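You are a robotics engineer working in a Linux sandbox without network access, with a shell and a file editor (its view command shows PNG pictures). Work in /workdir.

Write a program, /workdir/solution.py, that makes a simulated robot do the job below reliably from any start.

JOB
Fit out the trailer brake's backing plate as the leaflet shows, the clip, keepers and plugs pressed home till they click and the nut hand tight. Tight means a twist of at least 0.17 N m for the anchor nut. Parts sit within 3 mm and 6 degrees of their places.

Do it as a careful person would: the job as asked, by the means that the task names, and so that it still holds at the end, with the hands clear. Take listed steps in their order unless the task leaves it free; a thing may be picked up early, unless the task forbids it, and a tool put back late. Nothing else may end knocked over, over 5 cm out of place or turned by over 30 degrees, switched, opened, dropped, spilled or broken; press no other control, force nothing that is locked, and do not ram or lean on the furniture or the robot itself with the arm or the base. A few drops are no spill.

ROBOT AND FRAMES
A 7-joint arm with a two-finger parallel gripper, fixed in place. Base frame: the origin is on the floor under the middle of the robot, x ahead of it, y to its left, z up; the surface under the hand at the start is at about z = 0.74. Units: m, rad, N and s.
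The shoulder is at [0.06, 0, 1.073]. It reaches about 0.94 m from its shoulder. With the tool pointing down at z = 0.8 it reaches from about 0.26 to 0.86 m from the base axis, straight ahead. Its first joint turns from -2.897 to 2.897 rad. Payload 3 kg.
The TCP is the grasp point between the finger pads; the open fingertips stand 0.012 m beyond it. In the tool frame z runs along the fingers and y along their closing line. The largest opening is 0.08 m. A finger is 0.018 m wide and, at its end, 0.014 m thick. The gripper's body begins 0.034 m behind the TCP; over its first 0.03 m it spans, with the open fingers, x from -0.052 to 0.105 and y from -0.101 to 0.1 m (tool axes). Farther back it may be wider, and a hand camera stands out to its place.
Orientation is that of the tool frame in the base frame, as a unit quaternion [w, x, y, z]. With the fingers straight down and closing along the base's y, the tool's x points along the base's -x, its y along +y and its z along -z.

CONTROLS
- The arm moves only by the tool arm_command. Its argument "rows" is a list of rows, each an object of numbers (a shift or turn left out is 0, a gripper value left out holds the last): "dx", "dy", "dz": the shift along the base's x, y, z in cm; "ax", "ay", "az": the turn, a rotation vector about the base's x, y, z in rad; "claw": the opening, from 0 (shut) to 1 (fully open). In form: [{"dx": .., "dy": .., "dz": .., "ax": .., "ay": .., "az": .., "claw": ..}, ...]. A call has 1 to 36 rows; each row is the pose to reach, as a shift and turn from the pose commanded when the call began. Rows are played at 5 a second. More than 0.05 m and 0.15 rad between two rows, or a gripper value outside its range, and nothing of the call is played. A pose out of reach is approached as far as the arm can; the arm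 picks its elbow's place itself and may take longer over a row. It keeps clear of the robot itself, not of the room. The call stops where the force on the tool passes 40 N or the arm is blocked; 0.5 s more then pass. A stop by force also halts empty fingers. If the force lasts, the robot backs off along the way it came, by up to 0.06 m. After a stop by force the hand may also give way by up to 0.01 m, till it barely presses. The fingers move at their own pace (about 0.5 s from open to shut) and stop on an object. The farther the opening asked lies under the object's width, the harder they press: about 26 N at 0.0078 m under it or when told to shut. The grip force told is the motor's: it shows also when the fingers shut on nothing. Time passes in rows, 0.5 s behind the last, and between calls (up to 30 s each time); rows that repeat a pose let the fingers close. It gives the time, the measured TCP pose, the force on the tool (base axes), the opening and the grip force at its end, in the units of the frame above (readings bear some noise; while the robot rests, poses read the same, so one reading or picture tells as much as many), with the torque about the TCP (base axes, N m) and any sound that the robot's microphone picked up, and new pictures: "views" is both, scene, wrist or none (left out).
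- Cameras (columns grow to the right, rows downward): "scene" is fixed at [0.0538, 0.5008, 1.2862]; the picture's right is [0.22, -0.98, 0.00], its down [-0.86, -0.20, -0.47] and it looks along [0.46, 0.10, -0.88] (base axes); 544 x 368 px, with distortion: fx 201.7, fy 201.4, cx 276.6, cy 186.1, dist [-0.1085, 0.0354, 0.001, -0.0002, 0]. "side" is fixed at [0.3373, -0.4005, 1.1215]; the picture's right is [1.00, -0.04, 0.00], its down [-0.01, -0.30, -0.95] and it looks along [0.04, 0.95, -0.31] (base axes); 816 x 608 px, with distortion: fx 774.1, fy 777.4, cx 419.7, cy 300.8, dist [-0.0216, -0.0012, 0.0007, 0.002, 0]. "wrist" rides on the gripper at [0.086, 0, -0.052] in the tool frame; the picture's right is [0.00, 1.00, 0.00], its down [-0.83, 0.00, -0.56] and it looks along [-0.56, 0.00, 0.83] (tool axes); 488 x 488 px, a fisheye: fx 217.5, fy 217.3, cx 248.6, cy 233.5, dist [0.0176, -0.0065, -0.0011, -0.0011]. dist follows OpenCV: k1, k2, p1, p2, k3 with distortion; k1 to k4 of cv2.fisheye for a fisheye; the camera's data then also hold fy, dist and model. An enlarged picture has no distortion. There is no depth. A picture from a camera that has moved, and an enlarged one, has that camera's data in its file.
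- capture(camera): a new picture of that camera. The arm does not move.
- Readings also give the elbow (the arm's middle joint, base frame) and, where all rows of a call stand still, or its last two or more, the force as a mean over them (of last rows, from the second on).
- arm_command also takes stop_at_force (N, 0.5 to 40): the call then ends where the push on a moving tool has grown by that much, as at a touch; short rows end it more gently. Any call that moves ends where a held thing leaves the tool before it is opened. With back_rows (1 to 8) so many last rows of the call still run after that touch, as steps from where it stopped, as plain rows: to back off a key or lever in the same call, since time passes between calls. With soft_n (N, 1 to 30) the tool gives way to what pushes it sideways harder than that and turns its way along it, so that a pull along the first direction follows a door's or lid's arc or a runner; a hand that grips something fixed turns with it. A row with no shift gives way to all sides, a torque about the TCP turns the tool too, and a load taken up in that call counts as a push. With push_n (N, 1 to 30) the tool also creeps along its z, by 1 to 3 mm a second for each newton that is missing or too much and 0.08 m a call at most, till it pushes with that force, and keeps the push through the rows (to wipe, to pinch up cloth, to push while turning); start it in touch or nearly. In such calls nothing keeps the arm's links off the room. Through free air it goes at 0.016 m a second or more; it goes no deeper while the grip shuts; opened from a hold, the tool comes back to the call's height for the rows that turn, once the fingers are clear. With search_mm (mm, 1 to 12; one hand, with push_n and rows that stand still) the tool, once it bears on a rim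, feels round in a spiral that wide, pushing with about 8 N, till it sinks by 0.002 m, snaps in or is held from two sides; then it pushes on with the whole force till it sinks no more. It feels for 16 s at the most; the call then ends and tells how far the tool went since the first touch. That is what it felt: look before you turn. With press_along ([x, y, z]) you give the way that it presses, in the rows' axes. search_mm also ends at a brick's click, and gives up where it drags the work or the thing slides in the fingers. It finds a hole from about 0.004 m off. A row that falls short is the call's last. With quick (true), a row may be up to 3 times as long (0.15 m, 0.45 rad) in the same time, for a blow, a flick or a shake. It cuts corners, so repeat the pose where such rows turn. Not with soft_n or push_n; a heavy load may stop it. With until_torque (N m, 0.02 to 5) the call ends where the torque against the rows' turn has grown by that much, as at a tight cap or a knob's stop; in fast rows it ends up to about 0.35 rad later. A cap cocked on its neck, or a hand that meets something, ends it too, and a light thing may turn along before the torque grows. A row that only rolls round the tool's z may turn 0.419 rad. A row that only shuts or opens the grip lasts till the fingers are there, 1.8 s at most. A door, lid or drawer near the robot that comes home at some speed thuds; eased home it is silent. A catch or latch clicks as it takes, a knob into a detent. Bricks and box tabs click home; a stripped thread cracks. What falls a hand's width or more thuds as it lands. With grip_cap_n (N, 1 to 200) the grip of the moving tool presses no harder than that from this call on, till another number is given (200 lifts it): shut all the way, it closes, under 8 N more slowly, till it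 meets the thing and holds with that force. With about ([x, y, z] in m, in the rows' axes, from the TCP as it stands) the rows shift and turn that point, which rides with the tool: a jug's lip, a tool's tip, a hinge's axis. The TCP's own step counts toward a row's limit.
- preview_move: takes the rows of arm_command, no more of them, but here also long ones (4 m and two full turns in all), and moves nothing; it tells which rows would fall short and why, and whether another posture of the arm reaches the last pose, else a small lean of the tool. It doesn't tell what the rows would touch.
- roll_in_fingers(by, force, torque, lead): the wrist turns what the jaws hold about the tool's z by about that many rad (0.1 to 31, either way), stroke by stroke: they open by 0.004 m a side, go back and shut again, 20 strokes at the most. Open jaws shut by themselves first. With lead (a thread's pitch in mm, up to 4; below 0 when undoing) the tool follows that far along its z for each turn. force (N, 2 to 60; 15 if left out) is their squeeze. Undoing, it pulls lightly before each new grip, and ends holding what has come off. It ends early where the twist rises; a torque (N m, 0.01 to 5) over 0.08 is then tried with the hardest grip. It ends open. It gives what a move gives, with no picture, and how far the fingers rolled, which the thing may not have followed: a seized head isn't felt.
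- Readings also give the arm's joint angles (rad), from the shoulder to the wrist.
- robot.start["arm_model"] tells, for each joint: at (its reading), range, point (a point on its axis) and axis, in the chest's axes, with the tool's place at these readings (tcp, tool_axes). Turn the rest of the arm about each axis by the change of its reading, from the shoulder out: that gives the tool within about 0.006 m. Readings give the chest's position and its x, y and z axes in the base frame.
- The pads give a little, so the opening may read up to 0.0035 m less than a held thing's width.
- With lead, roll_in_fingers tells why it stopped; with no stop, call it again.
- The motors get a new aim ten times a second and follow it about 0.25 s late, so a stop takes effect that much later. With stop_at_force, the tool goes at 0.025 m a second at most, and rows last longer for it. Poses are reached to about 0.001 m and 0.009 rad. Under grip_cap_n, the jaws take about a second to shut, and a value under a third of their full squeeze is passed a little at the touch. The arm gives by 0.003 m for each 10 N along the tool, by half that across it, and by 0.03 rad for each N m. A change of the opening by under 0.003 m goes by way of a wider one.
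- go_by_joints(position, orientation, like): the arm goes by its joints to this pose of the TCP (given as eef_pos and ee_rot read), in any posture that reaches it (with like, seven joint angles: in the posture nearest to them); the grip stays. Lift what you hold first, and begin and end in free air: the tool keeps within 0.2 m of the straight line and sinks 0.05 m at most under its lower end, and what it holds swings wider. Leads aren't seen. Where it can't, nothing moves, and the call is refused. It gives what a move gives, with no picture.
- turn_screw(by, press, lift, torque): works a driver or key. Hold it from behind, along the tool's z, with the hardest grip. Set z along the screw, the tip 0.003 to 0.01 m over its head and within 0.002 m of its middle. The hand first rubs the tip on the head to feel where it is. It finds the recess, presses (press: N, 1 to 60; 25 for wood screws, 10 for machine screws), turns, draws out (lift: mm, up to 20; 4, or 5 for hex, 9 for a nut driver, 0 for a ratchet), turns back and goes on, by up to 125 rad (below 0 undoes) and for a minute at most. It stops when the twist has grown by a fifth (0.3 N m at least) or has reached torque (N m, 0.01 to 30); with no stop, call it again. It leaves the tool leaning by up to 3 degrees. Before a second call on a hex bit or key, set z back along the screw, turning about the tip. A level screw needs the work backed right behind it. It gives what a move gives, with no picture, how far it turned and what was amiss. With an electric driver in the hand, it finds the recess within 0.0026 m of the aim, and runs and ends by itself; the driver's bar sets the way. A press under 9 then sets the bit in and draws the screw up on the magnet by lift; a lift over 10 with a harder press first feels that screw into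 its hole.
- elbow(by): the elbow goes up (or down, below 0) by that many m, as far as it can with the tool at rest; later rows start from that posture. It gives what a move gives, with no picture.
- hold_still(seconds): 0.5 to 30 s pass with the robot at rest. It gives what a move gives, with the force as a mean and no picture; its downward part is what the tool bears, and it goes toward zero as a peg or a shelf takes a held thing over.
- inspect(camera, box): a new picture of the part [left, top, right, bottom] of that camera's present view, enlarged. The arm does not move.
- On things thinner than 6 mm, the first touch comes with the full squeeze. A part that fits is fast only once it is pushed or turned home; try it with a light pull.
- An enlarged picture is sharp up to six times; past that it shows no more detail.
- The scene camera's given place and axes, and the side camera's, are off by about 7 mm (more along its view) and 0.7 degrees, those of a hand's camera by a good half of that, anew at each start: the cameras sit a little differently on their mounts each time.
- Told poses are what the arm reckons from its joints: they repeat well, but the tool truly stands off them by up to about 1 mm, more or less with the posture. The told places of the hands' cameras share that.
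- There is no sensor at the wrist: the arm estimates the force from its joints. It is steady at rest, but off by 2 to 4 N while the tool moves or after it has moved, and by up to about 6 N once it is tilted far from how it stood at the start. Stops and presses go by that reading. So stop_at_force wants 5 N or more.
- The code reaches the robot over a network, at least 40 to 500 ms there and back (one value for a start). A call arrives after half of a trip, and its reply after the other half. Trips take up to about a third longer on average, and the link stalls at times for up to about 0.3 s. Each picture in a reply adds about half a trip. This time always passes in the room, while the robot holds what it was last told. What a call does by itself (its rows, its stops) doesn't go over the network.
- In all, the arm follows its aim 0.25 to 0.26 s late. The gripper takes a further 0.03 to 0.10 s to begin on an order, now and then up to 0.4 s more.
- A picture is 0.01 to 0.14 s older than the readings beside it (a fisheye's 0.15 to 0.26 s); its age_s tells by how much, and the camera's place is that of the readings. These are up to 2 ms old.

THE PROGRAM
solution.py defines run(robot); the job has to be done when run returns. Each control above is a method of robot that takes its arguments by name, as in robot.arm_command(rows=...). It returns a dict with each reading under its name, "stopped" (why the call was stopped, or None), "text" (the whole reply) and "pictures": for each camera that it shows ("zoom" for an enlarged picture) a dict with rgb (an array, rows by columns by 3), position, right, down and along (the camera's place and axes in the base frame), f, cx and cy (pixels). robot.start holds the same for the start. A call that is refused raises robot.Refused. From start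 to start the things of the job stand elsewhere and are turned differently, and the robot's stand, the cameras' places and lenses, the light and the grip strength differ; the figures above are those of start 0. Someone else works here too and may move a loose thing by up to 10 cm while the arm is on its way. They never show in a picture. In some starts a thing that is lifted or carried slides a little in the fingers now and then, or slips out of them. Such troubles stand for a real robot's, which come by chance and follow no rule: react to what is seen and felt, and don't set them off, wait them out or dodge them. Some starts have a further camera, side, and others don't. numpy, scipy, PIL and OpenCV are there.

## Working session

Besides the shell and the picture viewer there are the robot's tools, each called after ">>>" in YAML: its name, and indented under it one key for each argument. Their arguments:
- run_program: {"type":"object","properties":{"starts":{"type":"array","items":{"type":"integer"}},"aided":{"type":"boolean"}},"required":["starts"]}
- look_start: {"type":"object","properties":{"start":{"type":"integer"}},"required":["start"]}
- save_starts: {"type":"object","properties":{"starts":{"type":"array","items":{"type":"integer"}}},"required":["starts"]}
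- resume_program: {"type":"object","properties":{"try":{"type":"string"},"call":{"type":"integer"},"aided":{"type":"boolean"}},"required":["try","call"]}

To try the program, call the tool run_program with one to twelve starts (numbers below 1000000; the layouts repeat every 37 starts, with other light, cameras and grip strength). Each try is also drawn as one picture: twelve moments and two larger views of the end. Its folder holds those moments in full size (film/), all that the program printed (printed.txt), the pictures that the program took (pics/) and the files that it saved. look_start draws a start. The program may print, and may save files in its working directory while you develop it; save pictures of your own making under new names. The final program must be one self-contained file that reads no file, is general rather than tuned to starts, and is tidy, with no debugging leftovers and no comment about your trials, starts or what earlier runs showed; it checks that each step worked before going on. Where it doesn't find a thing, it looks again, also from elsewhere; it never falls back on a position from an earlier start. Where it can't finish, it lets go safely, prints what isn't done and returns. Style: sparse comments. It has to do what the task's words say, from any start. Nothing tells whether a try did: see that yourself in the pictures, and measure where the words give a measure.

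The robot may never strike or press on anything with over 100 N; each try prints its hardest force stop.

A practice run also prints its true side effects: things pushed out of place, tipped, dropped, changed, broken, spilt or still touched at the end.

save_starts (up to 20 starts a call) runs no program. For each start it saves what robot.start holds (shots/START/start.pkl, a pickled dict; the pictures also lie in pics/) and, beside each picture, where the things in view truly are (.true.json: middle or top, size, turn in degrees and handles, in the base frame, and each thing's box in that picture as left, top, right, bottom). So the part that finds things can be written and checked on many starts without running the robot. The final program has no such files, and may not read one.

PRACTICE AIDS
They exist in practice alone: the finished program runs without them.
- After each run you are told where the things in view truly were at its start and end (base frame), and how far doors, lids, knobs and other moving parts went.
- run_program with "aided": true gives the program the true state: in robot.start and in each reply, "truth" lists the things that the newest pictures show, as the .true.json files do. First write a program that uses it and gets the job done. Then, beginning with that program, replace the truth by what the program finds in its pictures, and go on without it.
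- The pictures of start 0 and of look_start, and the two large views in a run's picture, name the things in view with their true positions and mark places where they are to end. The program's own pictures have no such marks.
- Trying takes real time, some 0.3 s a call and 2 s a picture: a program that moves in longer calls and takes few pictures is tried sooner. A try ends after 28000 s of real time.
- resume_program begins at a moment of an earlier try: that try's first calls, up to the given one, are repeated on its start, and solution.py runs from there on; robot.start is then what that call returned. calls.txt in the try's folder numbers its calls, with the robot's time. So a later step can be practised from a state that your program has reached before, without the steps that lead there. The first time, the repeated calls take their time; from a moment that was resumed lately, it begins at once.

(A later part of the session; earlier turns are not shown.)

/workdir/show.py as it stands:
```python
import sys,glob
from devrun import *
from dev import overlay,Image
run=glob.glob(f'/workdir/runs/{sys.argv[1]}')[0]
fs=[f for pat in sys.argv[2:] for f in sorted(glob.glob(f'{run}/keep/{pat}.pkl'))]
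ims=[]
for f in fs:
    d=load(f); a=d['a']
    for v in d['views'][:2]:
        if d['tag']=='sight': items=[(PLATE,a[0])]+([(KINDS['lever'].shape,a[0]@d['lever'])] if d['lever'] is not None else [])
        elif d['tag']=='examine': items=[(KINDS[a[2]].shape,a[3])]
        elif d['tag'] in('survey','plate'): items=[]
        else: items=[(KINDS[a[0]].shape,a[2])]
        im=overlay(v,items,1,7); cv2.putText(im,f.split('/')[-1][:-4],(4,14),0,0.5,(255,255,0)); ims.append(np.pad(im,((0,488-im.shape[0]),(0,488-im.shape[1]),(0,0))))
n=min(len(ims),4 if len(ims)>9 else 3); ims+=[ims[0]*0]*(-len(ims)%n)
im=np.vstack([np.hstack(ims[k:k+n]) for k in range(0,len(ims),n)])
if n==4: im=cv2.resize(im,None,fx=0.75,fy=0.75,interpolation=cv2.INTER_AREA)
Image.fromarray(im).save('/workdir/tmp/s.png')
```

```bash
cd /workdir; python3 summ.py '016*' 110 | grep -v -E "stock 17|travel failed (left|stopped in row [0-9]+: the held)|DROP|on plate|examine.*\(-?0\.[0-2][0-9]?\)\)\]" | awk '{k=$1" "$4" "$5; if (c[k]++<3 || /####/) print; if (/####/) delete c}'
```

```text
##### runs/016_start2
5  147 276 lost grey shoe [343.3 44.8 86.2]
8  236 438 pregrasp 0.71 shift [-0.7 1.6 0.3] astray 1.78 tool tilt 40.00 hold [0.0 -0.0 20.2] open 13.80
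12  325 605 lost red spring [98.0 0.6 87.9]
12  350 638 no take False
12  374 668 no take False
12  374 668 nudge (np.False_, array([ -0.05450119, -59.99997288, -0.01685119]), 0.0)
12  379 682 nudge down [-0.0 0.4 -0.5 -6.2 3.8 -0.4] None
12  380 686 nudge along [-45.5 -44.7 -0.4 -5.2 1.2 -0.4] None
12  426 785 lost red spring [-117.1 -25.0 87.2]
13  488 894 no take False
14  537 973 no take False
14  537 973 nudge (np.False_, array([-9.23531539, 3.83522458, 0.00143481]), 0.0)
14  542 988 nudge down [0.4 -1.1 -0.6 -3.1 4.6 -3.5] None
14  543 990 nudge along [-5.0 11.9 -0.4 -3.1 4.6 3.8] None
##### runs/016_start15
1  70 114 lost green spring [0.2 -59.6 87.8]
1  102 177 TRUTH green spring [-76.8 -67.2 6.8] 0 -134.00 seen
3  156 267 lost clip [-2.1 -60.7 89.2]
3  182 300 TRUTH clip [78.9 -166.1 -2.2] 90 173.00 seen
3  186 306 examine clip [('clip', (0.55)), ('plug', (0.1)), ('seat', (0.37)), ('nut', (0.32))] moved [0.2 0.4 0.
7  327 582 lost plug [59.4 -16.3 96.2]
7  351 609 TRUTH plug [143.1 -63.5 -0.1] 90 -160.00 seen
9  426 740 lost seat [-82.3 6.8 88.2]
9  458 796 examine seat [('seat', (0.51))] moved [-0.1 0.3 0.9] tilt 0.90 gap 0.57
9  470 815 TRUTH seat [22.1 48.8 3.9] 0 -42.00 seen
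9  470 815 TRUTH seat [216.5 110.6 -0.1] 0 -45.00 seen
9  474 822 examine seat [('seat', (0.56))] moved [-0.3 0.0 -0.1] tilt 2.50 gap 0.15
11  525 904 lost red spring [-79.2 2.2 87.6]
11  556 956 TRUTH red spring [101.1 174.8 -9.1] 0 116.00 seen
11  556 956 TRUTH red spring [15.0 14.9 8.9] 0 117.00 seen
13  610 1046 lost keeper [-98.6 0.2 87.8]
13  641 1104 TRUTH keeper [207.9 161.5 -10.1] 26 72.00 seen
13  641 1104 TRUTH keeper [-13.9 -11.3 2.9] 0 -143.00 seen
15  726 1260 lost washer [78.0 -2.3 87.3]
15  746 1276 TRUTH washer [141.7 -71.9 -9.1] 180 67.00 seen
##### runs/016_start16
0  49 93 lost lever [-57.8 -15.7 89.3]
0  80 160 stock 16 grey
0  80 160 TRUTH lever [-95.3 14.3 37.0] 9 -46.00 seen
0  100 199 inserted [0.5 -0.6 19.3 4.6 -2.5 2.1] stopped in row 9: the force on the tool changed by as much as w
0  101 201 inserted [-0.2 -0.6 12.9 4.6 1.7 -0.4] stopped in row 6: the held thing left the tool
0  102 203 lost lever [-59.1 6.2 29.8]
0  135 274 TRUTH lever [-45.1 6.6 25.0] 0 -43.00 seen
0  153 306 inserted [-0.1 0.3 21.7 1.1 3.2 -6.2] stopped in row 9: the force on the tool changed by as much as w
0  154 307 inserted [0.2 0.2 21.4 -2.8 2.2 -8.6] stopped in row 4: the force on the tool changed by as much as w
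0  157 310 in hand 0.84 [0.3 -0.1 1.6 9.5 120.4 7.7] 18.60
0  164 321 inserted [1.1 0.2 21.4 1.7 7.0 -1.3] stopped in row 9: the force on the tool changed by as much as wa
0  165 323 inserted [0.9 0.5 21.0 -1.7 4.1 -1.0] stopped in row 4: the force on the tool changed by as much as w
0  166 339 felt [-5.1 2.9 14.7 -19.1 -11.3 -40.8] stopped in row 2: it sank and bears again, or is held from two
0  167 340 inserted [-0.3 0.8 13.3 -17.9 -4.5 -28.5] stopped in row 5: the force on the tool changed by as much 
0  171 347 check 0.31 0.37 [-0.4 -0.0 0.4 -1.2 1.7 0.7]
1  177 358 pregrasp 0.02 shift [0.2 0.2 -0.1] astray 0.29 tool tilt 0.00 hold [0.0 -0.0 7.5] open 29.80
1  177 358 no take True
1  207 410 TRUTH green spring [-181.5 -120.0 -6.0] 0 120.00 seen
1  225 440 inserted [0.4 0.7 41.8 3.8 3.2 0.2] stopped in row 9: the force on the tool changed by as much as was
1  226 442 inserted [0.3 0.0 41.0 1.8 7.2 2.2] stopped in row 5: the force on the tool changed by as much as was
1  229 446 in hand 0.93 [-0.1 0.1 -1.1 -0.0 -166.2 -0.0] 20.90
1  235 456 inserted [0.2 0.3 43.0 -0.5 -4.2 -4.2] stopped in row 7: the force on the tool changed by as much as 
1  236 457 inserted [0.4 0.6 42.9 -2.2 -0.6 -4.0] stopped in row 4: the force on the tool changed by as much as 
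1  237 465 felt [-2.8 2.6 0.5 0.6 7.3 -1.6] stopped in row 2: it sank and bears again, or is held from two sides
1  241 470 check 0.15 0.37 [0.1 0.1 -0.1 0.0 0.0 0.0]
1  245 480 examine green spring [('green spring', (0.5))] moved [-4.7 3.8 0.2] tilt 0.00 gap -42.81
1  247 482 pregrasp 0.37 shift [0.2 0.0 -0.1] astray 0.12 tool tilt 0.00 hold [-0.0 -0.0 7.5] open 29.80
1  257 499 inserted [-0.1 0.5 42.6 -2.1 2.9 -1.4] stopped in row 6: the force on the tool changed by as much as 
1  258 501 inserted [0.0 0.6 42.2 -2.1 2.9 -1.4] stopped in row 5: the force on the tool changed by as much as w
1  266 511 inserted [-0.0 0.8 42.7 -3.4 -2.0 -1.7] stopped in row 6: the force on the tool changed by as much as
1  267 513 inserted [-0.1 0.8 42.5 -3.4 -2.0 -1.7] stopped in row 5: the force on the tool changed by as much as
1  268 521 felt [-3.1 3.6 -0.5 -4.5 -0.3 -1.7] stopped in row 2: it sank and bears again, or is held from two si
1  272 526 check 0.10 0.26 [-0.1 0.0 -0.0 0.0 -0.0 -0.0]
1  276 532 examine green spring [('green spring', (0.36))] moved [-3.9 3.8 1.2] tilt 90.00 gap -45.34
1  278 539 pregrasp 0.33 shift [-0.1 0.6 -0.0] astray 0.56 tool tilt 55.00 hold [0.0 -0.0 7.5] open 29.80
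1  280 543 take failed [-0.8 0.8 8.8 4.2 0.5 3.2] stopped in row 8: the force on the tool changed by as much as 
1  281 546 no take True
1  286 564 examine green spring [('green spring', (0.3))] moved [-1.7 2.1 -3.3] tilt 47.50 gap -45.57
1  288 571 pregrasp 0.33 shift [-0.6 -0.1 0.8] astray 0.96 tool tilt 47.50 hold [-0.0 -0.0 7.5] open 29.80
1  290 574 take failed [-0.2 0.1 26.4 -4.5 -5.9 -7.3] stopped in row 2: the force on the tool changed by as much
1  291 577 no take True
1  298 598 pregrasp 0.42 shift [0.0 1.3 0.1] astray 1.28 tool tilt 62.00 hold [0.0 0.0 10.0] open 29.80
1  300 602 take failed [0.0 0.1 25.9 1.4 -0.4 0.5] stopped in row 3: the force on the tool changed by as much as
1  348 699 stock 16 grey
1  348 699 TRUTH green spring [-6.2 -62.0 14.1] 0 159.00 MISSED
1  354 712 pregrasp 0.40 shift [0.2 -0.1 -0.6] astray 0.23 tool tilt 6.40 hold [-0.0 -0.0 7.5] open 29.80
1  359 721 in hand 0.93 [-0.1 0.1 1.0 0.1 -139.7 0.0] 20.90
1  366 733 inserted [0.4 0.4 43.2 2.1 1.8 -0.7] stopped in row 7: the force on the tool changed by as much as wa
1  367 735 inserted [0.5 0.1 42.6 2.1 1.8 -0.7] stopped in row 6: the force on the tool changed by as much as wa
1  375 746 inserted [0.0 -0.3 43.1 -0.7 -6.0 -1.2] stopped in row 7: the force on the tool changed by as much as
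1  376 748 inserted [-0.1 -0.5 43.1 -0.7 -6.0 -1.2] stopped in row 5: the force on the tool changed by as much a
1  377 763 felt [-4.2 2.7 0.2 1.9 -7.1 -1.3] stopped in row 2: it sank and bears again, or is held from two side
1  381 768 check 0.10 0.36 [0.6 0.1 0.3 -0.1 0.2 0.0]
1  388 780 pregrasp 0.43 shift [-0.7 0.3 -0.5] astray 0.45 tool tilt 0.00 hold [0.0 0.0 7.5] open 29.80
1  400 803 inserted [0.5 0.0 43.3 0.2 3.5 -1.1] stopped in row 6: the force on the tool changed by as much as wa
1  401 805 inserted [0.5 -0.1 43.1 0.2 3.5 -1.1] stopped in row 5: the force on the tool changed by as much as w
1  409 815 inserted [0.0 0.5 43.1 3.2 -0.2 0.6] stopped in row 7: the force on the tool changed by as much as wa
1  410 817 inserted [0.1 0.5 43.0 3.2 -0.2 0.6] stopped in row 5: the force on the tool changed by as much as wa
1  411 824 felt [-2.4 0.0 -0.4 5.7 -3.2 0.5] stopped in row 2: it sank and bears again, or is held from two side
1  415 829 check 0.14 0.28 [-0.0 -0.1 -0.1 0.0 -0.1 -0.0]
1  421 842 pregrasp 0.33 shift [0.2 0.1 0.3] astray 0.41 tool tilt 22.50 hold [-0.0 -0.0 7.5] open 29.80
1  432 868 pregrasp 0.25 shift [-0.4 -0.1 0.0] astray 0.40 tool tilt 48.70 hold [0.0 -0.0 9.0] open 29.80
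1  440 891 pregrasp 0.35 shift [-1.0 0.3 0.1] astray 1.00 tool tilt 58.50 hold [-0.0 -0.0 10.0] open 29.80
1  450 918 pregrasp 0.19 shift [0.1 -0.8 0.2] astray 0.80 tool tilt 37.70 hold [-3.0 0.0 9.0] open 29.80
1  450 918 STUCK the green spring could not be fitted
2  465 948 lost magnet [-2.6 -59.2 89.3]
2  489 987 examine magnet [('magnet', (0.36))] moved [2.6 -4.6 -9.1] tilt 180.00 gap -0.07
2  503 1045 examine magnet [('magnet', (0.3))] moved [9.3 1.6 -0.8] tilt 90.00 gap -12.94
2  511 1059 stock 15 grey
2  511 1059 TRUTH magnet [-83.3 -85.4 13.0] 9 -166.00 seen
2  529 1090 inserted [0.6 0.6 32.5 -3.4 0.9 -4.0] stopped in row 6: the force on the tool changed by as much as 
2  530 1092 inserted [0.4 0.7 32.3 -3.4 0.9 -4.0] stopped in row 6: the force on the tool changed by as much as 
2  538 1103 inserted [-0.5 1.0 30.1 -2.7 -1.1 1.5] stopped in row 8: the force on the tool changed by as much as
2  542 1112 check 0.42 0.86 [-2.4 1.1 -0.0 0.9 -2.9 -0.0]
2  588 1221 examine magnet [('magnet', (0.33))] moved [-8.0 -0.1 0.3] tilt 75.60 gap 0.32
2  588 1221 stock 16 grey
2  588 1221 TRUTH magnet [-5.5 -61.3 30.1] 0 -152.00 MISSED
2  635 1330 stock 15 grey
2  635 1330 TRUTH magnet [-5.5 -61.3 30.1] 0 -152.00 MISSED
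2  691 1456 stock 15 grey
2  695 1463 STUCK no magnet was found
3  712 1495 inserted [-0.8 0.0 8.1 -1.3 -1.1 -0.8] stopped in row 9: the force on the tool changed by as much as
4  735 1548 inserted [-0.5 0.2 41.4 7.3 -1.5 -2.2] stopped in row 6: the force on the tool changed by as much as
4  736 1550 inserted [-1.0 0.5 39.5 2.6 -7.0 -2.2] stopped in row 7: the force on the tool changed by as much as
4  737 1552 inserted [-1.0 0.7 39.4 2.6 -7.0 -2.2] stopped in row 5: the force on the tool changed by as much as
4  747 1566 inserted [0.0 0.5 41.7 -10.2 -0.9 5.1] stopped in row 5: the force on the tool changed by as much as
4  748 1568 inserted [0.0 0.5 41.5 -13.2 2.3 5.0] stopped in row 7: the force on the tool changed by as much as 
4  749 1575 felt [-1.6 5.2 2.5 3.1 5.2 -7.0] stopped in row 2: it sank and bears again, or is held from two side
4  750 1577 inserted [-0.2 -0.3 2.5 2.1 0.7 -0.8] stopped in row 4: the force on the tool changed by as much as 
4  751 1579 inserted [-0.1 0.1 2.5 0.3 0.1 -2.8] None [-2.7 -4.3 4.7]
4  759 1592 inserted [0.1 0.1 42.1 -0.5 0.0 -1.3] stopped in row 5: the force on the tool changed by as much as 
4  760 1594 inserted [0.0 0.2 41.9 -4.1 5.2 -1.4] stopped in row 7: the force on the tool changed by as much as 
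4  761 1602 felt [-1.8 4.4 2.9 -22.4 12.4 -14.6] stopped in row 2: it sank and bears again, or is held from two 
4  762 1603 inserted [0.1 0.4 2.9 -18.2 5.3 -14.6] stopped in row 2: the force on the tool changed by as much as
4  763 1605 inserted [0.1 0.0 2.8 0.8 2.5 0.7] None [1.3 -2.0 2.7]
4  786 1654 inserted [-0.4 0.3 41.6 3.0 -7.3 5.1] stopped in row 5: the force on the tool changed by as much as 
4  795 1667 inserted [-0.3 -0.3 41.8 3.0 -3.6 6.0] stopped in row 5: the force on the tool changed by as much as
4  796 1669 inserted [-0.3 -0.2 41.5 -5.0 2.3 5.9] stopped in row 7: the force on the tool changed by as much as
4  797 1680 felt [-1.2 5.0 2.2 -4.9 2.4 -6.7] stopped in row 2: it sank and bears again, or is held from two sid
4  798 1681 inserted [-0.2 -0.4 2.2 1.4 2.1 -0.3] stopped in row 4: the force on the tool changed by as much as 
4  801 1685 check 0.25 0.47 [-1.7 0.2 0.0 -1.2 -2.4 -4.5]
5  819 1720 inserted [1.0 0.1 39.0 5.7 2.1 3.1] stopped in row 8: the force on the tool changed by as much as wa
5  820 1722 inserted [1.2 0.6 38.4 3.9 1.1 1.4] stopped in row 5: the force on the tool changed by as much as wa
5  828 1733 inserted [0.6 0.1 39.3 -0.8 1.0 0.1] stopped in row 7: the force on the tool changed by as much as w
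5  829 1735 inserted [0.5 0.1 38.0 0.0 3.7 1.9] stopped in row 5: the force on the tool changed by as much as wa
5  830 1744 felt [-2.4 2.6 -0.4 36.6 7.8 -2.3] stopped in row 2: it sank and bears again, or is held from two si
5  834 1748 check 0.38 0.52 [-1.6 -0.1 0.1 -3.1 -3.6 5.3]
6  864 1818 lost plug [50.4 35.2 95.9]
6  899 1892 examine plug [('plug', (0.48))] moved [-0.2 0.5 0.1] tilt 90.00 gap 0.03
6  912 1919 stock 15 magn
6  912 1919 TRUTH plug [66.6 20.7 11.0] 90 131.00 seen
6  912 1919 TRUTH plug [-263.5 -141.3 -1.0] 90 90.00 seen
6  916 1927 examine plug [('plug', (0.31))] moved [-3.1 -0.7 0.1] tilt 90.00 gap 0.11
6  918 1932 pregrasp 0.27 shift [-0.3 0.1 0.0] astray 0.26 tool tilt 0.00 hold [0.5 0.0 10.6] open 29.90
6  918 1932 no take True
6  922 1940 examine plug [('plug', (0.31))] moved [0.1 0.3 0.0] tilt 90.00 gap 0.14
6  924 1945 pregrasp 0.27 shift [-0.3 0.1 0.0] astray 0.24 tool tilt 0.00 hold [0.5 0.0 10.6] open 29.90
6  924 1945 no take True
6  930 1957 pregrasp 0.28 shift [-0.2 0.2 0.1] astray 0.23 tool tilt 0.00 hold [0.5 0.0 10.6] open 29.90
6  930 1957 no take True
6 1036 2198 STUCK the plug could not be fitted
7 1216 2594 STUCK the plug could not be fitted
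8 1231 2625 lost adjuster [19.3 -100.4 108.8]
8 1255 2659 stock 14 magn
8 1255 2659 TRUTH adjuster [123.2 -117.8 2.1] 144 -118.00 seen
8 1259 2665 examine adjuster [('adjuster', (0.56))] moved [0.2 -0.4 -0.1] tilt 89.90 gap 0.85
8 1273 2689 inserted [0.0 0.6 12.9 -4.7 1.3 0.7] stopped in row 6: the force on the tool changed by as much as w
8 1274 2692 inserted [0.0 0.6 12.9 -2.1 0.3 -1.9] stopped in row 6: the force on the tool changed by as much as 
8 1282 2701 inserted [0.3 0.5 13.4 -2.9 -0.5 -1.6] stopped in row 5: the force on the tool changed by as much as
8 1283 2704 inserted [0.3 0.5 13.4 -2.9 -0.5 -1.6] stopped in row 6: the force on the tool changed by as much as
8 1284 2710 felt [1.6 -2.4 13.2 16.2 -9.9 0.2] stopped in row 2: it sank and bears again, or is held from two si
8 1285 2711 inserted [0.1 0.4 12.9 17.0 -11.7 0.2] stopped in row 4: the force on the tool changed by as much as
8 1286 2714 inserted [0.0 0.6 13.0 8.4 -6.7 0.2] stopped in row 6: the force on the tool changed by as much as w
8 1295 2726 inserted [0.2 0.2 13.0 1.2 5.3 -4.7] stopped in row 6: the force on the tool changed by as much as w
8 1296 2732 felt [1.0 -2.5 13.4 15.5 -8.2 -0.3] stopped in row 2: it sank and bears again, or is held from two s
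8 1297 2734 inserted [0.4 0.4 13.0 15.5 -8.2 -0.3] stopped in row 4: the force on the tool changed by as much as
8 1298 2736 inserted [0.2 0.7 13.0 8.7 -2.4 -0.3] stopped in row 6: the force on the tool changed by as much as 
8 1306 2746 inserted [-0.4 -0.5 13.5 4.8 2.5 2.0] stopped in row 6: the force on the tool changed by as much as 
8 1307 2748 inserted [-0.4 -0.4 13.5 4.8 2.5 2.0] stopped in row 5: the force on the tool changed by as much as 
8 1308 2754 felt [1.0 -3.6 14.1 15.5 -12.6 6.4] stopped in row 2: it sank and bears again, or is held from two s
8 1309 2756 inserted [0.6 0.7 13.4 14.7 -10.7 4.5] stopped in row 5: the force on the tool changed by as much as
8 1310 2758 inserted [0.8 0.6 13.4 9.5 -8.6 4.6] stopped in row 6: the force on the tool changed by as much as w
8 1331 2800 inserted [-0.0 0.3 13.1 -0.7 -3.0 0.0] stopped in row 6: the force on the tool changed by as much as
8 1332 2802 inserted [-0.0 0.3 13.1 -0.7 -3.0 0.0] stopped in row 5: the force on the tool changed by as much as
8 1339 2811 inserted [0.1 0.3 12.9 1.3 0.9 1.5] stopped in row 6: the force on the tool changed by as much as wa
8 1340 2813 inserted [-0.0 0.3 12.9 3.1 1.6 1.5] stopped in row 6: the force on the tool changed by as much as w
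< truncated lines 185-395 >
... 623 1067 TRUTH keeper [-26.6 -76.2 10.6] 144 48.00 seen
13  623 1067 TRUTH keeper [189.2 -189.8 -10.4] 28 -150.00 seen
13  674 1172 stock 16 wash
13  674 1172 TRUTH keeper [-26.6 -76.2 10.6] 144 48.00 MISSED
13  678 1179 examine keeper [('keeper', (0.3))] moved [-2.2 -4.1 7.5] tilt 144.60 gap -23.62
13  711 1248 examine keeper [('keeper', (0.42))] moved [3.2 -5.1 -13.4] tilt 149.10 gap -34.51
13  731 1289 pregrasp 0.13 shift [-0.2 1.0 -0.5] astray 1.07 tool tilt 39.70 hold [-6.3 -0.0 10.8] open 29.90
13  731 1289 no take True
13  735 1296 no take False
13  735 1296 nudge None
13  743 1313 take failed [-5.5 -2.7 26.5 8.7 2.7 1.1] stopped in row 2: the force on the tool changed by as much 
13  744 1315 no take True
14  812 1443 stock 16 wash
14  812 1443 TRUTH keeper [-25.2 -76.2 5.6] 180 50.00 MISSED
14  859 1535 stock 16 wash
14  859 1535 TRUTH keeper [-25.2 -76.2 5.6] 180 50.00 MISSED
14  907 1632 stock 16 wash
14  907 1632 TRUTH keeper [-25.2 -76.2 5.6] 180 50.00 MISSED
14  913 1644 STUCK no keeper was found
15  927 1668 lost washer [35.6 55.4 87.3]
15  958 1715 examine washer [('washer', (0.52))] moved [0.2 0.0 0.8] tilt 0.00 gap 1.25
15  970 1737 stock 16 nut 
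15  970 1737 TRUTH washer [24.2 -18.1 2.6] 180 43.00 seen
15  974 1744 examine washer [('washer', (0.55))] moved [-0.2 -0.0 -0.3] tilt 0.00 gap 0.91
15  976 1748 pregrasp 0.44 shift [-0.1 0.1 0.0] astray 0.11 tool tilt 0.00 hold [0.0 0.0 11.2] open 51.90
##### runs/016_start18
0  48 79 lost lever [-56.8 -17.4 89.6]
0  68 96 TRUTH lever [-111.2 21.7 31.2] 6 -45.00 seen
2  124 209 lost magnet [-19.7 -62.9 89.4]
2  148 242 TRUTH magnet [-131.0 -84.4 7.2] 25 115.00 seen
6  246 412 lost plug [78.4 -30.4 95.5]
6  272 442 TRUTH plug [216.1 -103.5 -2.8] 0 -47.00 seen
6  272 442 TRUTH plug [100.9 -116.9 -1.8] 49 30.00 seen
6  276 448 no take False
6  300 470 TRUTH plug [216.1 -103.5 -2.8] 0 -47.00 seen
6  306 484 pregrasp 0.04 shift [0.2 -0.0 0.1] astray 0.27 tool tilt 0.00 hold [0.0 -0.0 11.5] open 29.90
6  306 484 no take True
6  310 490 no take False
6  310 490 nudge (np.False_, array([-42.42635404, -42.42645888, -0.0083582 ]), 0.0)
6  315 501 nudge down [0.6 -0.2 -0.0 2.6 2.7 2.7] None
6  316 506 nudge along [-62.4 -0.0 -0.2 2.6 2.7 2.7] None
6  379 612 lost plug [-355.0 -0.6 31.3]
6  412 659 lost plug [-204.4 10.2 95.3]
8  529 864 lost adjuster [0.5 -103.6 108.8]
8  572 935 stock 16 wash
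8  572 935 TRUTH adjuster [158.2 -154.3 -746.8] 63 29.00 MISSED
8  616 1006 stock 16 wash
8  616 1006 TRUTH adjuster [158.2 -154.3 -746.8] 63 29.00 MISSED
8  660 1078 stock 16 wash
8  660 1078 TRUTH adjuster [158.2 -154.3 -746.8] 63 29.00 MISSED
8  703 1147 STUCK no adjuster was found
10  737 1204 lost seat [98.8 -0.4 88.5]
10  757 1219 stock 16 wash
10  757 1219 TRUTH seat [152.5 36.6 -8.8] 180 -165.00 seen
10  763 1234 pregrasp 0.34 shift [-0.1 0.1 -0.1] astray 0.18 tool tilt 0.00 hold [-0.0 0.0 10.6] open 29.90
12  813 1315 lost red spring [98.5 -0.1 88.0]
12  838 1341 stock 16 wash
12  838 1341 TRUTH red spring [146.1 11.8 -2.8] 90 -126.00 seen
14  926 1509 lost keeper [-24.9 30.5 88.8]
14  957 1567 stock 16 wash
14  957 1567 TRUTH keeper [-82.3 56.3 27.2] 0 -75.00 seen
14  961 1573 no take False
14  981 1591 stock 16 keep
14  981 1591 TRUTH keeper [-82.3 56.3 27.2] 0 -75.00 seen
14  985 1601 no take False
14  985 1601 nudge (True, array([19.99999998, 0.00002474, 0.0009581 ]), 0.0)
14  990 1622 nudge down [0.7 0.1 0.7 0.6 5.8 -2.7] None
14  991 1625 nudge along [16.7 -15.7 0.9 2.2 7.0 0.1] None
15 1026 1682 lost washer [63.7 16.6 87.7]
15 1057 1727 examine washer [('washer', (0.43))] moved [0.4 -0.9 -2.6] tilt 0.00 gap 1.44
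15 1070 1749 stock 16 nut 
15 1070 1749 TRUTH washer [86.7 -32.0 24.2] 0 -13.00 seen
15 1075 1757 examine washer [('washer', (0.42))] moved [-0.0 0.1 -0.1] tilt 0.00 gap 1.38
15 1075 1757 no take False
15 1098 1781 stock 16 wash
15 1098 1781 TRUTH washer [86.7 -32.0 24.2] 0 -13.00 seen
15 1102 1789 examine washer [('washer', (0.49))] moved [-0.3 -0.0 -0.3] tilt 0.00 gap 1.12
15 1102 1789 no take False
15 1102 1789 nudge (True, array([-19.99999998, -0.00002474, -0.0009581 ]), 0.0)
15 1108 1802 nudge down [0.7 -0.4 1.6 -1.6 -7.5 2.7] stopped in row 10: the force on the tool changed by as much 
15 1109 1804 nudge along [-16.0 15.9 1.5 -1.6 -7.5 2.7] None
15 1157 1879 stock 16 nut 
15 1157 1879 TRUTH washer [79.0 -31.3 24.2] 0 -13.00 seen
15 1161 1886 no take False
15 1185 1912 nudge (True, array([-9.23880008, 3.82682285, 0.00012799]), 0.0)
15 1190 1928 nudge down [0.7 0.5 1.5 -1.3 -4.4 4.0] stopped in row 10: the force on the tool changed by as much a
15 1191 1929 nudge along [-5.0 12.3 1.3 -1.3 -4.4 4.0] None
15 1198 1940 pregrasp 0.37 shift [0.7 0.3 -0.8] astray 0.98 tool tilt 6.80 hold [0.0 -0.0 10.6] open 51.90
15 1202 1948 take failed [0.3 0.2 0.6 -1.5 3.3 -3.4] None
15 1250 2022 stock 15 nut 
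15 1373 2210 nudge (True, array([-9.99999999, -0.00001237, -0.00047905]), 0.0)
15 1378 2220 nudge down [-0.2 0.6 -2.3 -1.1 1.6 -2.8] None
15 1379 2221 nudge along [-9.7 9.7 -2.2 -1.1 1.6 -2.8] None
15 1428 2297 stock 15 nut 
15 1637 2608 nudge (np.False_, array([-21.21317702, -21.21322944, -0.0041791 ]), 17.2)
15 1645 2625 STUCK the washer could not be fitted
##### runs/016_start20
0  49 75 lost lever [-57.5 -14.9 88.1]
0  79 132 TRUTH lever [-103.3 21.1 30.5] 5 -46.00 seen
0  85 145 pregrasp 0.65 shift [0.9 -0.9 1.5] astray 1.83 tool tilt 5.70 hold [-0.0 -59.9 13.2] open 26.00
2  135 226 lost magnet [-28.9 -74.5 88.9]
2  169 298 examine magnet [('magnet', (0.54))] moved [-1.1 -0.1 -0.9] tilt 8.30 gap 0.77
2  181 317 stock 16 grey
2  181 317 TRUTH magnet [-68.7 -89.9 13.5] 8 156.00 seen
2  185 324 examine magnet [('magnet', (0.57))] moved [0.1 -0.2 0.2] tilt 7.90 gap 1.16
6  315 566 lost plug [-33.4 -2.8 96.4]
6  339 592 TRUTH plug [54.5 173.0 -11.4] 0 93.00 seen
6  339 592 TRUTH plug [-193.2 -72.8 -0.5] 90 51.00 seen
8  415 726 lost adjuster [37.1 -91.2 108.8]
8  459 792 stock 16 wash
8  459 792 TRUTH adjuster [309.2 -491.1 -746.6] 141 80.00 MISSED
8  501 856 stock 16 wash
8  501 856 TRUTH adjuster [309.2 -491.1 -746.6] 141 80.00 MISSED
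8  544 929 stock 16 wash
8  544 929 TRUTH adjuster [309.2 -491.1 -746.6] 141 80.00 MISSED
8  586 996 STUCK no adjuster was found
10  621 1051 lost seat [99.3 -0.1 88.1]
10  642 1068 stock 16 wash
10  642 1068 TRUTH seat [198.0 40.7 -8.5] 180 -159.00 seen
15  775 1294 lost washer [89.5 -20.9 87.1]
15  795 1308 stock 16 wash
15  795 1308 TRUTH washer [130.0 -72.4 0.5] 29 -31.00 seen
##### runs/016_start21
1  69 110 lost green spring [-15.4 -71.1 89.0]
1  89 126 TRUTH green spring [-94.3 -130.5 -6.0] 0 138.00 seen
1  102 160 lost green spring [0.1 -61.0 78.5]
1  126 193 TRUTH green spring [-54.0 -159.5 -1.0] 90 101.00 seen
3  214 355 lost clip [-1.0 -59.6 88.3]
3  238 382 examine clip [('clip', (0.43)), ('plug', (0.16)), ('seat', (0.42)), ('nut', (0.39))] moved [15.0 2.2 
3  248 416 examine clip [('clip', (0.5))] moved [0.0 0.0 0.7] tilt 180.00 gap 0.87
3  261 438 TRUTH clip [-42.0 -93.7 7.0] 180 97.00 seen
3  265 445 examine clip [('clip', (0.41))] moved [-0.6 0.0 -0.6] tilt 180.00 gap 0.22
5  349 616 in hand 0.78 [1.1 0.3 4.6 -7.6 29.0 2.5] 7.90
7  395 691 lost plug [54.8 48.9 95.6]
7  425 743 examine plug [('plug', (0.53))] moved [-0.1 0.5 0.6] tilt 90.00 gap 0.58
7  437 763 TRUTH plug [36.5 66.8 11.0] 90 66.00 seen
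7  441 771 examine plug [('plug', (0.55))] moved [0.1 0.0 -0.4] tilt 90.00 gap 0.14
7  441 771 no take False
7  461 789 TRUTH plug [36.5 66.8 11.0] 90 66.00 seen
7  465 799 examine plug [('plug', (0.51))] moved [0.1 0.1 0.4] tilt 90.00 gap 0.54
7  465 799 no take False
7  465 799 nudge (np.False_, array([-27.71492031, -11.48404061, -0.0018013 ]), 17.2)
7  471 812 nudge down [-0.4 -0.2 -0.3 3.3 5.8 -2.7] None
7  472 815 nudge along [-31.1 12.0 -0.5 3.3 5.8 -2.7] None
7  519 895 TRUTH plug [36.5 66.8 11.0] 90 66.00 seen
7  523 903 no take False
7  547 932 nudge (np.False_, array([-21.21049555, -21.2159103 , -0.00532508]), 17.2)
7  551 944 nudge down [0.5 0.0 -0.3 -1.6 2.4 0.5] None
7  552 947 nudge along [-32.4 0.2 0.1 0.1 3.8 -0.6] None
7  599 1031 stock 16 wash
7  627 1069 nudge (np.False_, array([-21.21049555, -21.2159103 , -0.00532508]), 17.2)
7  632 1082 nudge down [0.1 0.5 -0.6 -6.9 -1.2 -7.7] None
7  633 1085 nudge along [-33.3 0.9 -0.8 -8.6 -2.6 -6.4] None
7  853 1457 STUCK the plug could not be fitted
8  877 1485 TRUTH adjuster [202.7 -7.4 2.0] 11 69.00 seen
9  912 1539 lost seat [-82.1 6.7 87.8]
9  944 1587 examine seat [('seat', (0.51))] moved [-0.1 0.7 0.1] tilt 2.10 gap -0.42
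9  956 1608 stock 16 wash
9  956 1608 TRUTH seat [13.9 45.6 3.0] 0 -25.00 seen
9  956 1608 TRUTH seat [214.7 109.3 -1.0] 0 -45.00 seen
9  960 1614 examine seat [('seat', (0.51))] moved [-0.1 -0.6 0.4] tilt 0.00 gap 0.41
11 1013 1703 lost red spring [-54.8 -38.1 88.4]
11 1033 1717 stock 15 wash
11 1033 1717 TRUTH red spring [164.5 -205.4 -12.1] 90 135.00 seen
11 1033 1717 TRUTH red spring [22.4 -145.3 -1.0] 180 93.00 seen
13 1119 1875 lost keeper [-81.7 -8.9 89.2]
13 1150 1934 stock 16 wash
13 1150 1934 TRUTH keeper [378.7 103.6 -7.0] 0 -149.00 seen
13 1150 1934 TRUTH keeper [53.5 -57.6 5.0] 180 -52.00 seen
13 1157 1952 pregrasp 0.00 shift [0.0 0.0 0.0] astray 0.00 tool tilt 35.00 hold [6.2 -0.0 9.3] open 29.90
13 1157 1952 no take True
13 1165 1976 pregrasp 0.00 shift [0.0 0.0 0.0] astray 0.00 tool tilt 35.00 hold [6.2 0.0 9.3] open 29.90
13 1165 1976 no take True
13 1174 2002 pregrasp 0.37 shift [0.1 -0.4 -0.5] astray 0.63 tool tilt 38.40 hold [3.3 0.0 10.9] open 29.90
13 1176 2005 take failed [0.1 0.3 20.0 -0.7 -2.8 1.3] stopped in row 5: the force on the tool changed by as much 
13 1177 2007 no take True
13 1185 2028 pregrasp 0.00 shift [0.0 0.0 0.0] astray 0.00 tool tilt 35.00 hold [6.2 -0.0 9.3] open 29.90
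14 1211 2079 pregrasp 0.00 shift [0.0 0.0 0.0] astray 0.00 tool tilt 35.00 hold [6.2 0.0 9.3] open 29.90
14 1211 2079 no take True
14 1219 2102 pregrasp 0.00 shift [0.0 0.0 0.0] astray 0.00 tool tilt 35.00 hold [6.2 -0.0 9.3] open 29.90
14 1219 2102 no take True
14 1227 2126 pregrasp 0.00 shift [0.0 0.0 0.0] astray 0.00 tool tilt 35.00 hold [6.2 -0.0 9.3] open 29.90
14 1227 2126 no take True
14 1263 2229 take failed [0.7 1.2 19.0 -2.4 -4.2 -5.3] stopped in row 5: the force on the tool changed by as much
14 1304 2349 STUCK the keeper could not be fitted
15 1318 2373 lost washer [63.3 17.5 86.7]
15 1348 2416 examine washer [('washer', (0.5))] moved [0.3 -0.3 -0.2] tilt 0.00 gap 1.01
15 1361 2437 stock 16 keep
15 1361 2437 TRUTH washer [86.0 -33.6 24.0] 0 -14.00 seen
15 1365 2444 examine washer [('washer', (0.45))] moved [0.1 -0.2 0.1] tilt 0.00 gap 1.07
15 1365 2444 no take False
15 1385 2460 stock 16 keep
15 1385 2460 TRUTH washer [86.0 -33.6 24.0] 0 -14.00 seen
15 1389 2469 examine washer [('washer', (0.46))] moved [-0.5 0.4 -0.3] tilt 0.00 gap 0.74
15 1389 2469 no take False
15 1389 2469 nudge (True, array([-19.99999979, -0.00255323, 0.00133114]), 0.0)
15 1394 2482 nudge down [0.2 -0.7 1.5 2.6 0.3 4.3] stopped in row 10: the force on the tool changed by as much as
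15 1395 2484 nudge along [-15.9 15.5 1.7 2.6 0.3 4.3] None
15 1442 2552 stock 16 keep
15 1442 2552 TRUTH washer [83.2 -35.0 24.0] 0 -14.00 seen
15 1446 2558 no take False
15 1470 2583 nudge (True, array([-19.99999979, -0.00255323, 0.00133114]), 0.0)
15 1475 2598 nudge down [0.8 -0.2 1.3 6.2 -0.5 -7.5] stopped in row 10: the force on the tool changed by as much 
15 1476 2600 nudge along [-16.5 15.6 1.6 6.2 -0.5 -7.5] None
15 1551 2699 nudge (True, array([-19.99999979, -0.00255323, 0.00133114]), 0.0)
15 1554 2710 nudge down [0.9 0.7 1.0 0.8 -2.3 0.6] None
15 1555 2712 nudge along [-16.0 17.5 1.0 0.8 -2.3 0.6] None
##### runs/016_start22
0  49 80 lost lever [-56.4 -16.1 88.0]
0  79 140 TRUTH lever [-103.2 18.9 30.9] 5 -46.00 seen
2  135 238 lost magnet [-28.7 -73.3 89.1]
2  169 313 examine magnet [('magnet', (0.56))] moved [-0.9 -0.0 -0.6] tilt 8.10 gap 0.48
2  181 334 stock 16 grey
2  181 334 TRUTH magnet [-67.8 -87.1 13.8] 8 -77.00 seen
2  185 341 examine magnet [('magnet', (0.56))] moved [0.1 -0.4 0.2] tilt 8.00 gap 0.78
6  322 597 lost plug [33.2 29.0 95.3]
6  357 664 examine plug [('plug', (0.51))] moved [-0.2 -0.3 0.1] tilt 0.00 gap 0.01
6  369 687 TRUTH plug [-60.7 -16.4 17.9] 0 -83.00 seen
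6  369 687 TRUTH plug [-312.5 -36.3 -0.1] 90 180.00 seen
6  374 695 examine plug [('plug', (0.53))] moved [-0.3 0.4 -0.1] tilt 0.00 gap -0.11
8  446 826 lost adjuster [16.8 -104.2 109.0]
8  489 898 stock 16 wash
8  489 898 TRUTH adjuster [-42.3 -331.4 -746.3] 16 55.00 MISSED
8  532 970 stock 16 wash
8  532 970 TRUTH adjuster [-42.3 -331.4 -746.3] 16 55.00 MISSED
8  576 1043 stock 16 wash
8  576 1043 TRUTH adjuster [-42.3 -331.4 -746.3] 16 55.00 MISSED
8  620 1114 STUCK no adjuster was found
10  654 1175 lost seat [103.8 4.9 88.1]
10  674 1191 stock 16 wash
10  674 1191 TRUTH seat [148.5 33.2 -8.1] 0 22.00 seen
10  680 1206 pregrasp 0.00 shift [0.0 0.0 0.0] astray 0.00 tool tilt 0.00 hold [-0.0 0.0 10.6] open 29.90
10  680 1206 no take True
10  686 1221 pregrasp 0.00 shift [0.0 0.0 0.0] astray 0.00 tool tilt 0.00 hold [-0.0 0.0 10.6] open 29.90
10  686 1221 no take True
10  690 1228 no take False
10  690 1228 nudge (True, array([3.82313903, 9.24032424, 0.00399028]), 0.0)
10  695 1243 nudge down [-0.1 -0.2 -0.9 -1.2 2.6 1.1] None
10  696 1244 nudge along [11.7 4.5 -1.0 -1.2 2.6 1.1] None
10  703 1257 pregrasp 0.34 shift [0.3 -0.1 0.3] astray 0.45 tool tilt 0.00 hold [-0.0 0.0 10.6] open 29.90
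12  753 1347 lost red spring [106.0 43.9 86.6]
12  773 1364 stock 16 wash
12  773 1364 TRUTH red spring [113.9 91.8 -0.1] 0 -145.00 seen
14  843 1484 lost keeper [55.6 93.8 90.2]
14  863 1501 stock 16 wash
14  863 1501 TRUTH keeper [43.1 158.3 -9.1] 34 167.00 seen
15  914 1602 lost washer [20.8 73.5 87.1]
15  944 1644 examine washer [('washer', (0.46))] moved [0.4 0.3 -0.6] tilt 33.00 gap -0.32
15  958 1667 stock 16 nut 
15  958 1667 TRUTH washer [61.6 7.0 13.9] 147 -107.00 seen
15  962 1675 examine washer [('washer', (0.42))] moved [0.0 0.5 0.5] tilt 33.20 gap 0.11
15  962 1675 no take False
15  983 1696 stock 16 wash
15  983 1696 TRUTH washer [61.6 7.0 13.9] 147 -107.00 seen
15  988 1708 examine washer [('washer', (0.45))] moved [-0.6 -0.4 0.6] tilt 33.00 gap 0.75
15  988 1708 no take False
15  988 1708 nudge (True, array([-9.23726406, -3.83052883, -0.00124242]), 0.0)
15  993 1717 nudge down [0.2 0.4 0.3 1.4 -5.2 -1.2] None
15  994 1718 nudge along [-10.4 5.6 0.8 3.1 -11.3 -1.2] None
15  999 1726 no take False
15  999 1726 nudge (True, array([-9.23726406, -3.83052883, -0.00124242]), 0.0)
15 1004 1735 nudge down [-0.8 -0.3 0.4 1.2 -4.9 0.4] None
15 1005 1736 nudge along [-12.4 5.0 -0.9 -1.2 3.7 -1.6] None
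15 1053 1809 stock 16 nut 
15 1053 1809 TRUTH washer [63.7 7.7 13.9] 148 -149.00 seen
15 1083 1849 nudge None
15 1087 1857 nudge None
15 1091 1865 nudge None
15 1107 1896 STUCK the washer could not be fitted
```

```bash
cd /workdir
sed -n 3,32p runs/016_start16/log.txt | grep -v "^ *[0-9]* *[0-9]* stock" | cut -c1-150; sed -n '86,103p' runs/016_start16/calls.log | grep arm_comm | cut -c1-130
```

```text
  34    50 ===== 0 lever cpu 13.52
  39    73 examine lever [('lever', (0.77))] moved [-0.5 -0.5 0.3] tilt 0.80 gap -0.48
  41    76 pregrasp 0.71 shift [-0.6 -0.2 -1.1] astray 0.79 tool tilt 0.80 hold [0.0 59.9 13.2] open 26.00
  44    83 gripped [-0.3 -0.9 0.6 -4.0 -1.3 -0.2] 19.50 18.00 [1.1 -0.7 -0.1]
  46    86 in hand 0.81 [-0.4 -0.5 1.0 -2.8 -6.5 10.0] 19.50
  46    86 DROP lever [-104.9 -1.1 89.5]
  48    91 travel failed left the tool
  49    93 lost lever [-57.8 -15.7 89.3]
  76   135 on plate [-96.3 17.6 25.7] 0.80 0.54
  80   160 examine lever [('lever', (0.65))] moved [-0.6 -0.8 12.1] tilt 8.80 gap 6.39
  80   160 TRUTH lever [-95.3 14.3 37.0] 9 -46.00 seen
  86   172 examine lever [('lever', (0.66))] moved [-0.0 -0.1 0.4] tilt 8.70 gap 6.87
  88   178 pregrasp 0.65 shift [-0.3 -0.2 -1.1] astray 0.89 tool tilt 22.40 hold [-2.0 -59.9 16.4] open 26.00
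  91   185 gripped [0.0 -0.2 -0.1 -1.1 -1.7 1.2] 19.00 18.00 [0.2 -0.1 0.1]
  93   188 in hand 0.85 [-2.3 0.5 0.5 2.0 -8.9 -16.0] 19.00
  95   191 in hand 0.85 [-0.2 0.3 0.4 0.8 -6.4 -6.1] 19.00
  96   191 sight [-0.8 -0.2 -0.3 -0.1 -1.2 0.4]
  99   197 aligned [-0.4 -0.1 0.4 4.6 -2.5 2.1] early 0
 100   199 inserted [0.5 -0.6 19.3 4.6 -2.5 2.1] stopped in row 9: the force on the tool changed by as much as was asked; the commanded pose now lies 
 101   201 inserted [-0.2 -0.6 12.9 4.6 1.7 -0.4] stopped in row 6: the held thing left the tool; the commanded pose is now the measured one [-0.2 -1.
 102   203 lost lever [-59.1 6.2 29.8]
 131   250 on plate [-45.1 8.8 25.6] 1.20 0.72
 135   274 examine lever [('lever', (0.71))] moved [-0.5 0.4 0.6] tilt 0.40 gap -10.27
 135   274 TRUTH lever [-45.1 6.6 25.0] 0 -43.00 seen
 139   281 examine lever [('lever', (0.72))] moved [-0.4 -0.7 -0.3] tilt 0.90 gap -11.00
 141   285 pregrasp 0.66 shift [-0.4 -0.0 -0.4] astray 0.31 tool tilt 0.90 hold [0.0 59.9 13.2] open 26.00
 144   291 gripped [-0.0 -0.1 0.8 -7.1 1.4 -0.2] 18.60 18.00 [-0.6 -0.4 0.3]
 146   294 in hand 0.83 [-0.2 -0.2 0.6 -6.9 0.1 -4.0] 18.60
87 178.10 arm_command {'rows': 10} [319.9 526.6 829.8] [0.6 -1.6 -0.4] 0.0264 0.1 [1.48, 0.71, -0.44, 1.71, 0.3, 1.2, 0.23] ['cmd'
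89 180.00 arm_command {'rows': 2} [319.5 525.2 813.2] [0.6 -1.3 -0.2] 0.0264 0.1 [1.47, 0.74, -0.42, 1.71, 0.32, 1.17, 0.22] ['cmd
90 183.20 arm_command {'rows': 11, 'stop_at_force': 7} [323.0 521.8 785.4] [0.7 -0.9 -0.2] 0.0264 0.1 [1.46, 0.78, -0.4, 1.7, 0.32
91 184.70 arm_command {'rows': 2} [322.7 522.0 785.5] [0.2 -0.1 0.1] 0.019 30.6 [1.46, 0.78, -0.4, 1.7, 0.33, 1.12, 0.21] ['cmd', 
92 187.50 arm_command {'rows': 10} [323.2 521.3 847.1] [-0.7 -0.6 -4.4] 0.019 30.8 [1.49, 0.67, -0.45, 1.72, 0.3, 1.22, 0.22] ['cm
94 190.80 arm_command {'rows': 6} [356.7 461.1 809.5] [-0.9 -0.4 -2.8] 0.019 31.2 [1.37, 0.66, -0.43, 1.85, 0.39, 1.14, 0.0] ['cmd
97 193.90 arm_command {'rows': 2} [355.6 461.6 804.7] [-0.1 -0.8 -2.2] 0.019 30.9 [1.36, 0.68, -0.43, 1.84, 0.4, 1.14, 0.0] ['cmd'
98 195.30 arm_command {'rows': 2} [355.5 461.7 805.0] [-0.6 -0.9 -1.4] 0.0187 30.8 [1.36, 0.68, -0.43, 1.84, 0.4, 1.14, 0.0] ['cmd
99 196.60 arm_command {'rows': 2} [355.2 461.0 805.4] [-1.0 -0.6 -1.8] 0.0186 31.0 [1.36, 0.67, -0.43, 1.85, 0.4, 1.13, -0.0] ['cm
100 199.30 arm_command {'rows': 22, 'stop_at_force': 7} [356.1 460.5 797.2] [-0.5 -1.2 0.2] 0.0186 31.3 [1.35, 0.69, -0.42, 1.85, 
101 201.40 arm_command {'rows': 13, 'stop_at_force': 11} [355.4 460.5 790.8] [-0.2 -1.4 -0.1] 0.0 21.9 [1.35, 0.7, -0.41, 1.84, 0.
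103 208.30 arm_command {'rows': 21} [-0.2 694.5 1017.2] [-0.4 0.1 -0.4] 0.08 0.0 [1.76, 0.66, -0.09, 1.21, -0.1, 1.46, -0.65] ['cm
```

```bash
cd /workdir; ls runs/016_start16/keep | head -20 | tr '\n' ' '; OMP_NUM_THREADS=1 python3 show.py 016_start16 '008[4-9]_*' '009[0-9]_sight' '014[0-9]_sight' '015[0-2]_sight'
```

```text
0039_examine.pkl 0041_pregrasp.pkl 0046_inhand.pkl 0069_survey.pkl 0076_plate.pkl 0080_examine.pkl 0086_examine.pkl 0088_pregrasp.pkl 0093_inhand.pkl 0095_inhand.pkl 0096_sight.pkl 0123_survey.pkl 0131_plate.pkl 0135_examine.pkl 0139_examine.pkl 0141_pregrasp.pkl 0146_inhand.pkl 0148_inhand.pkl 0149_sight.pkl 0157_inhand.pkl 
```

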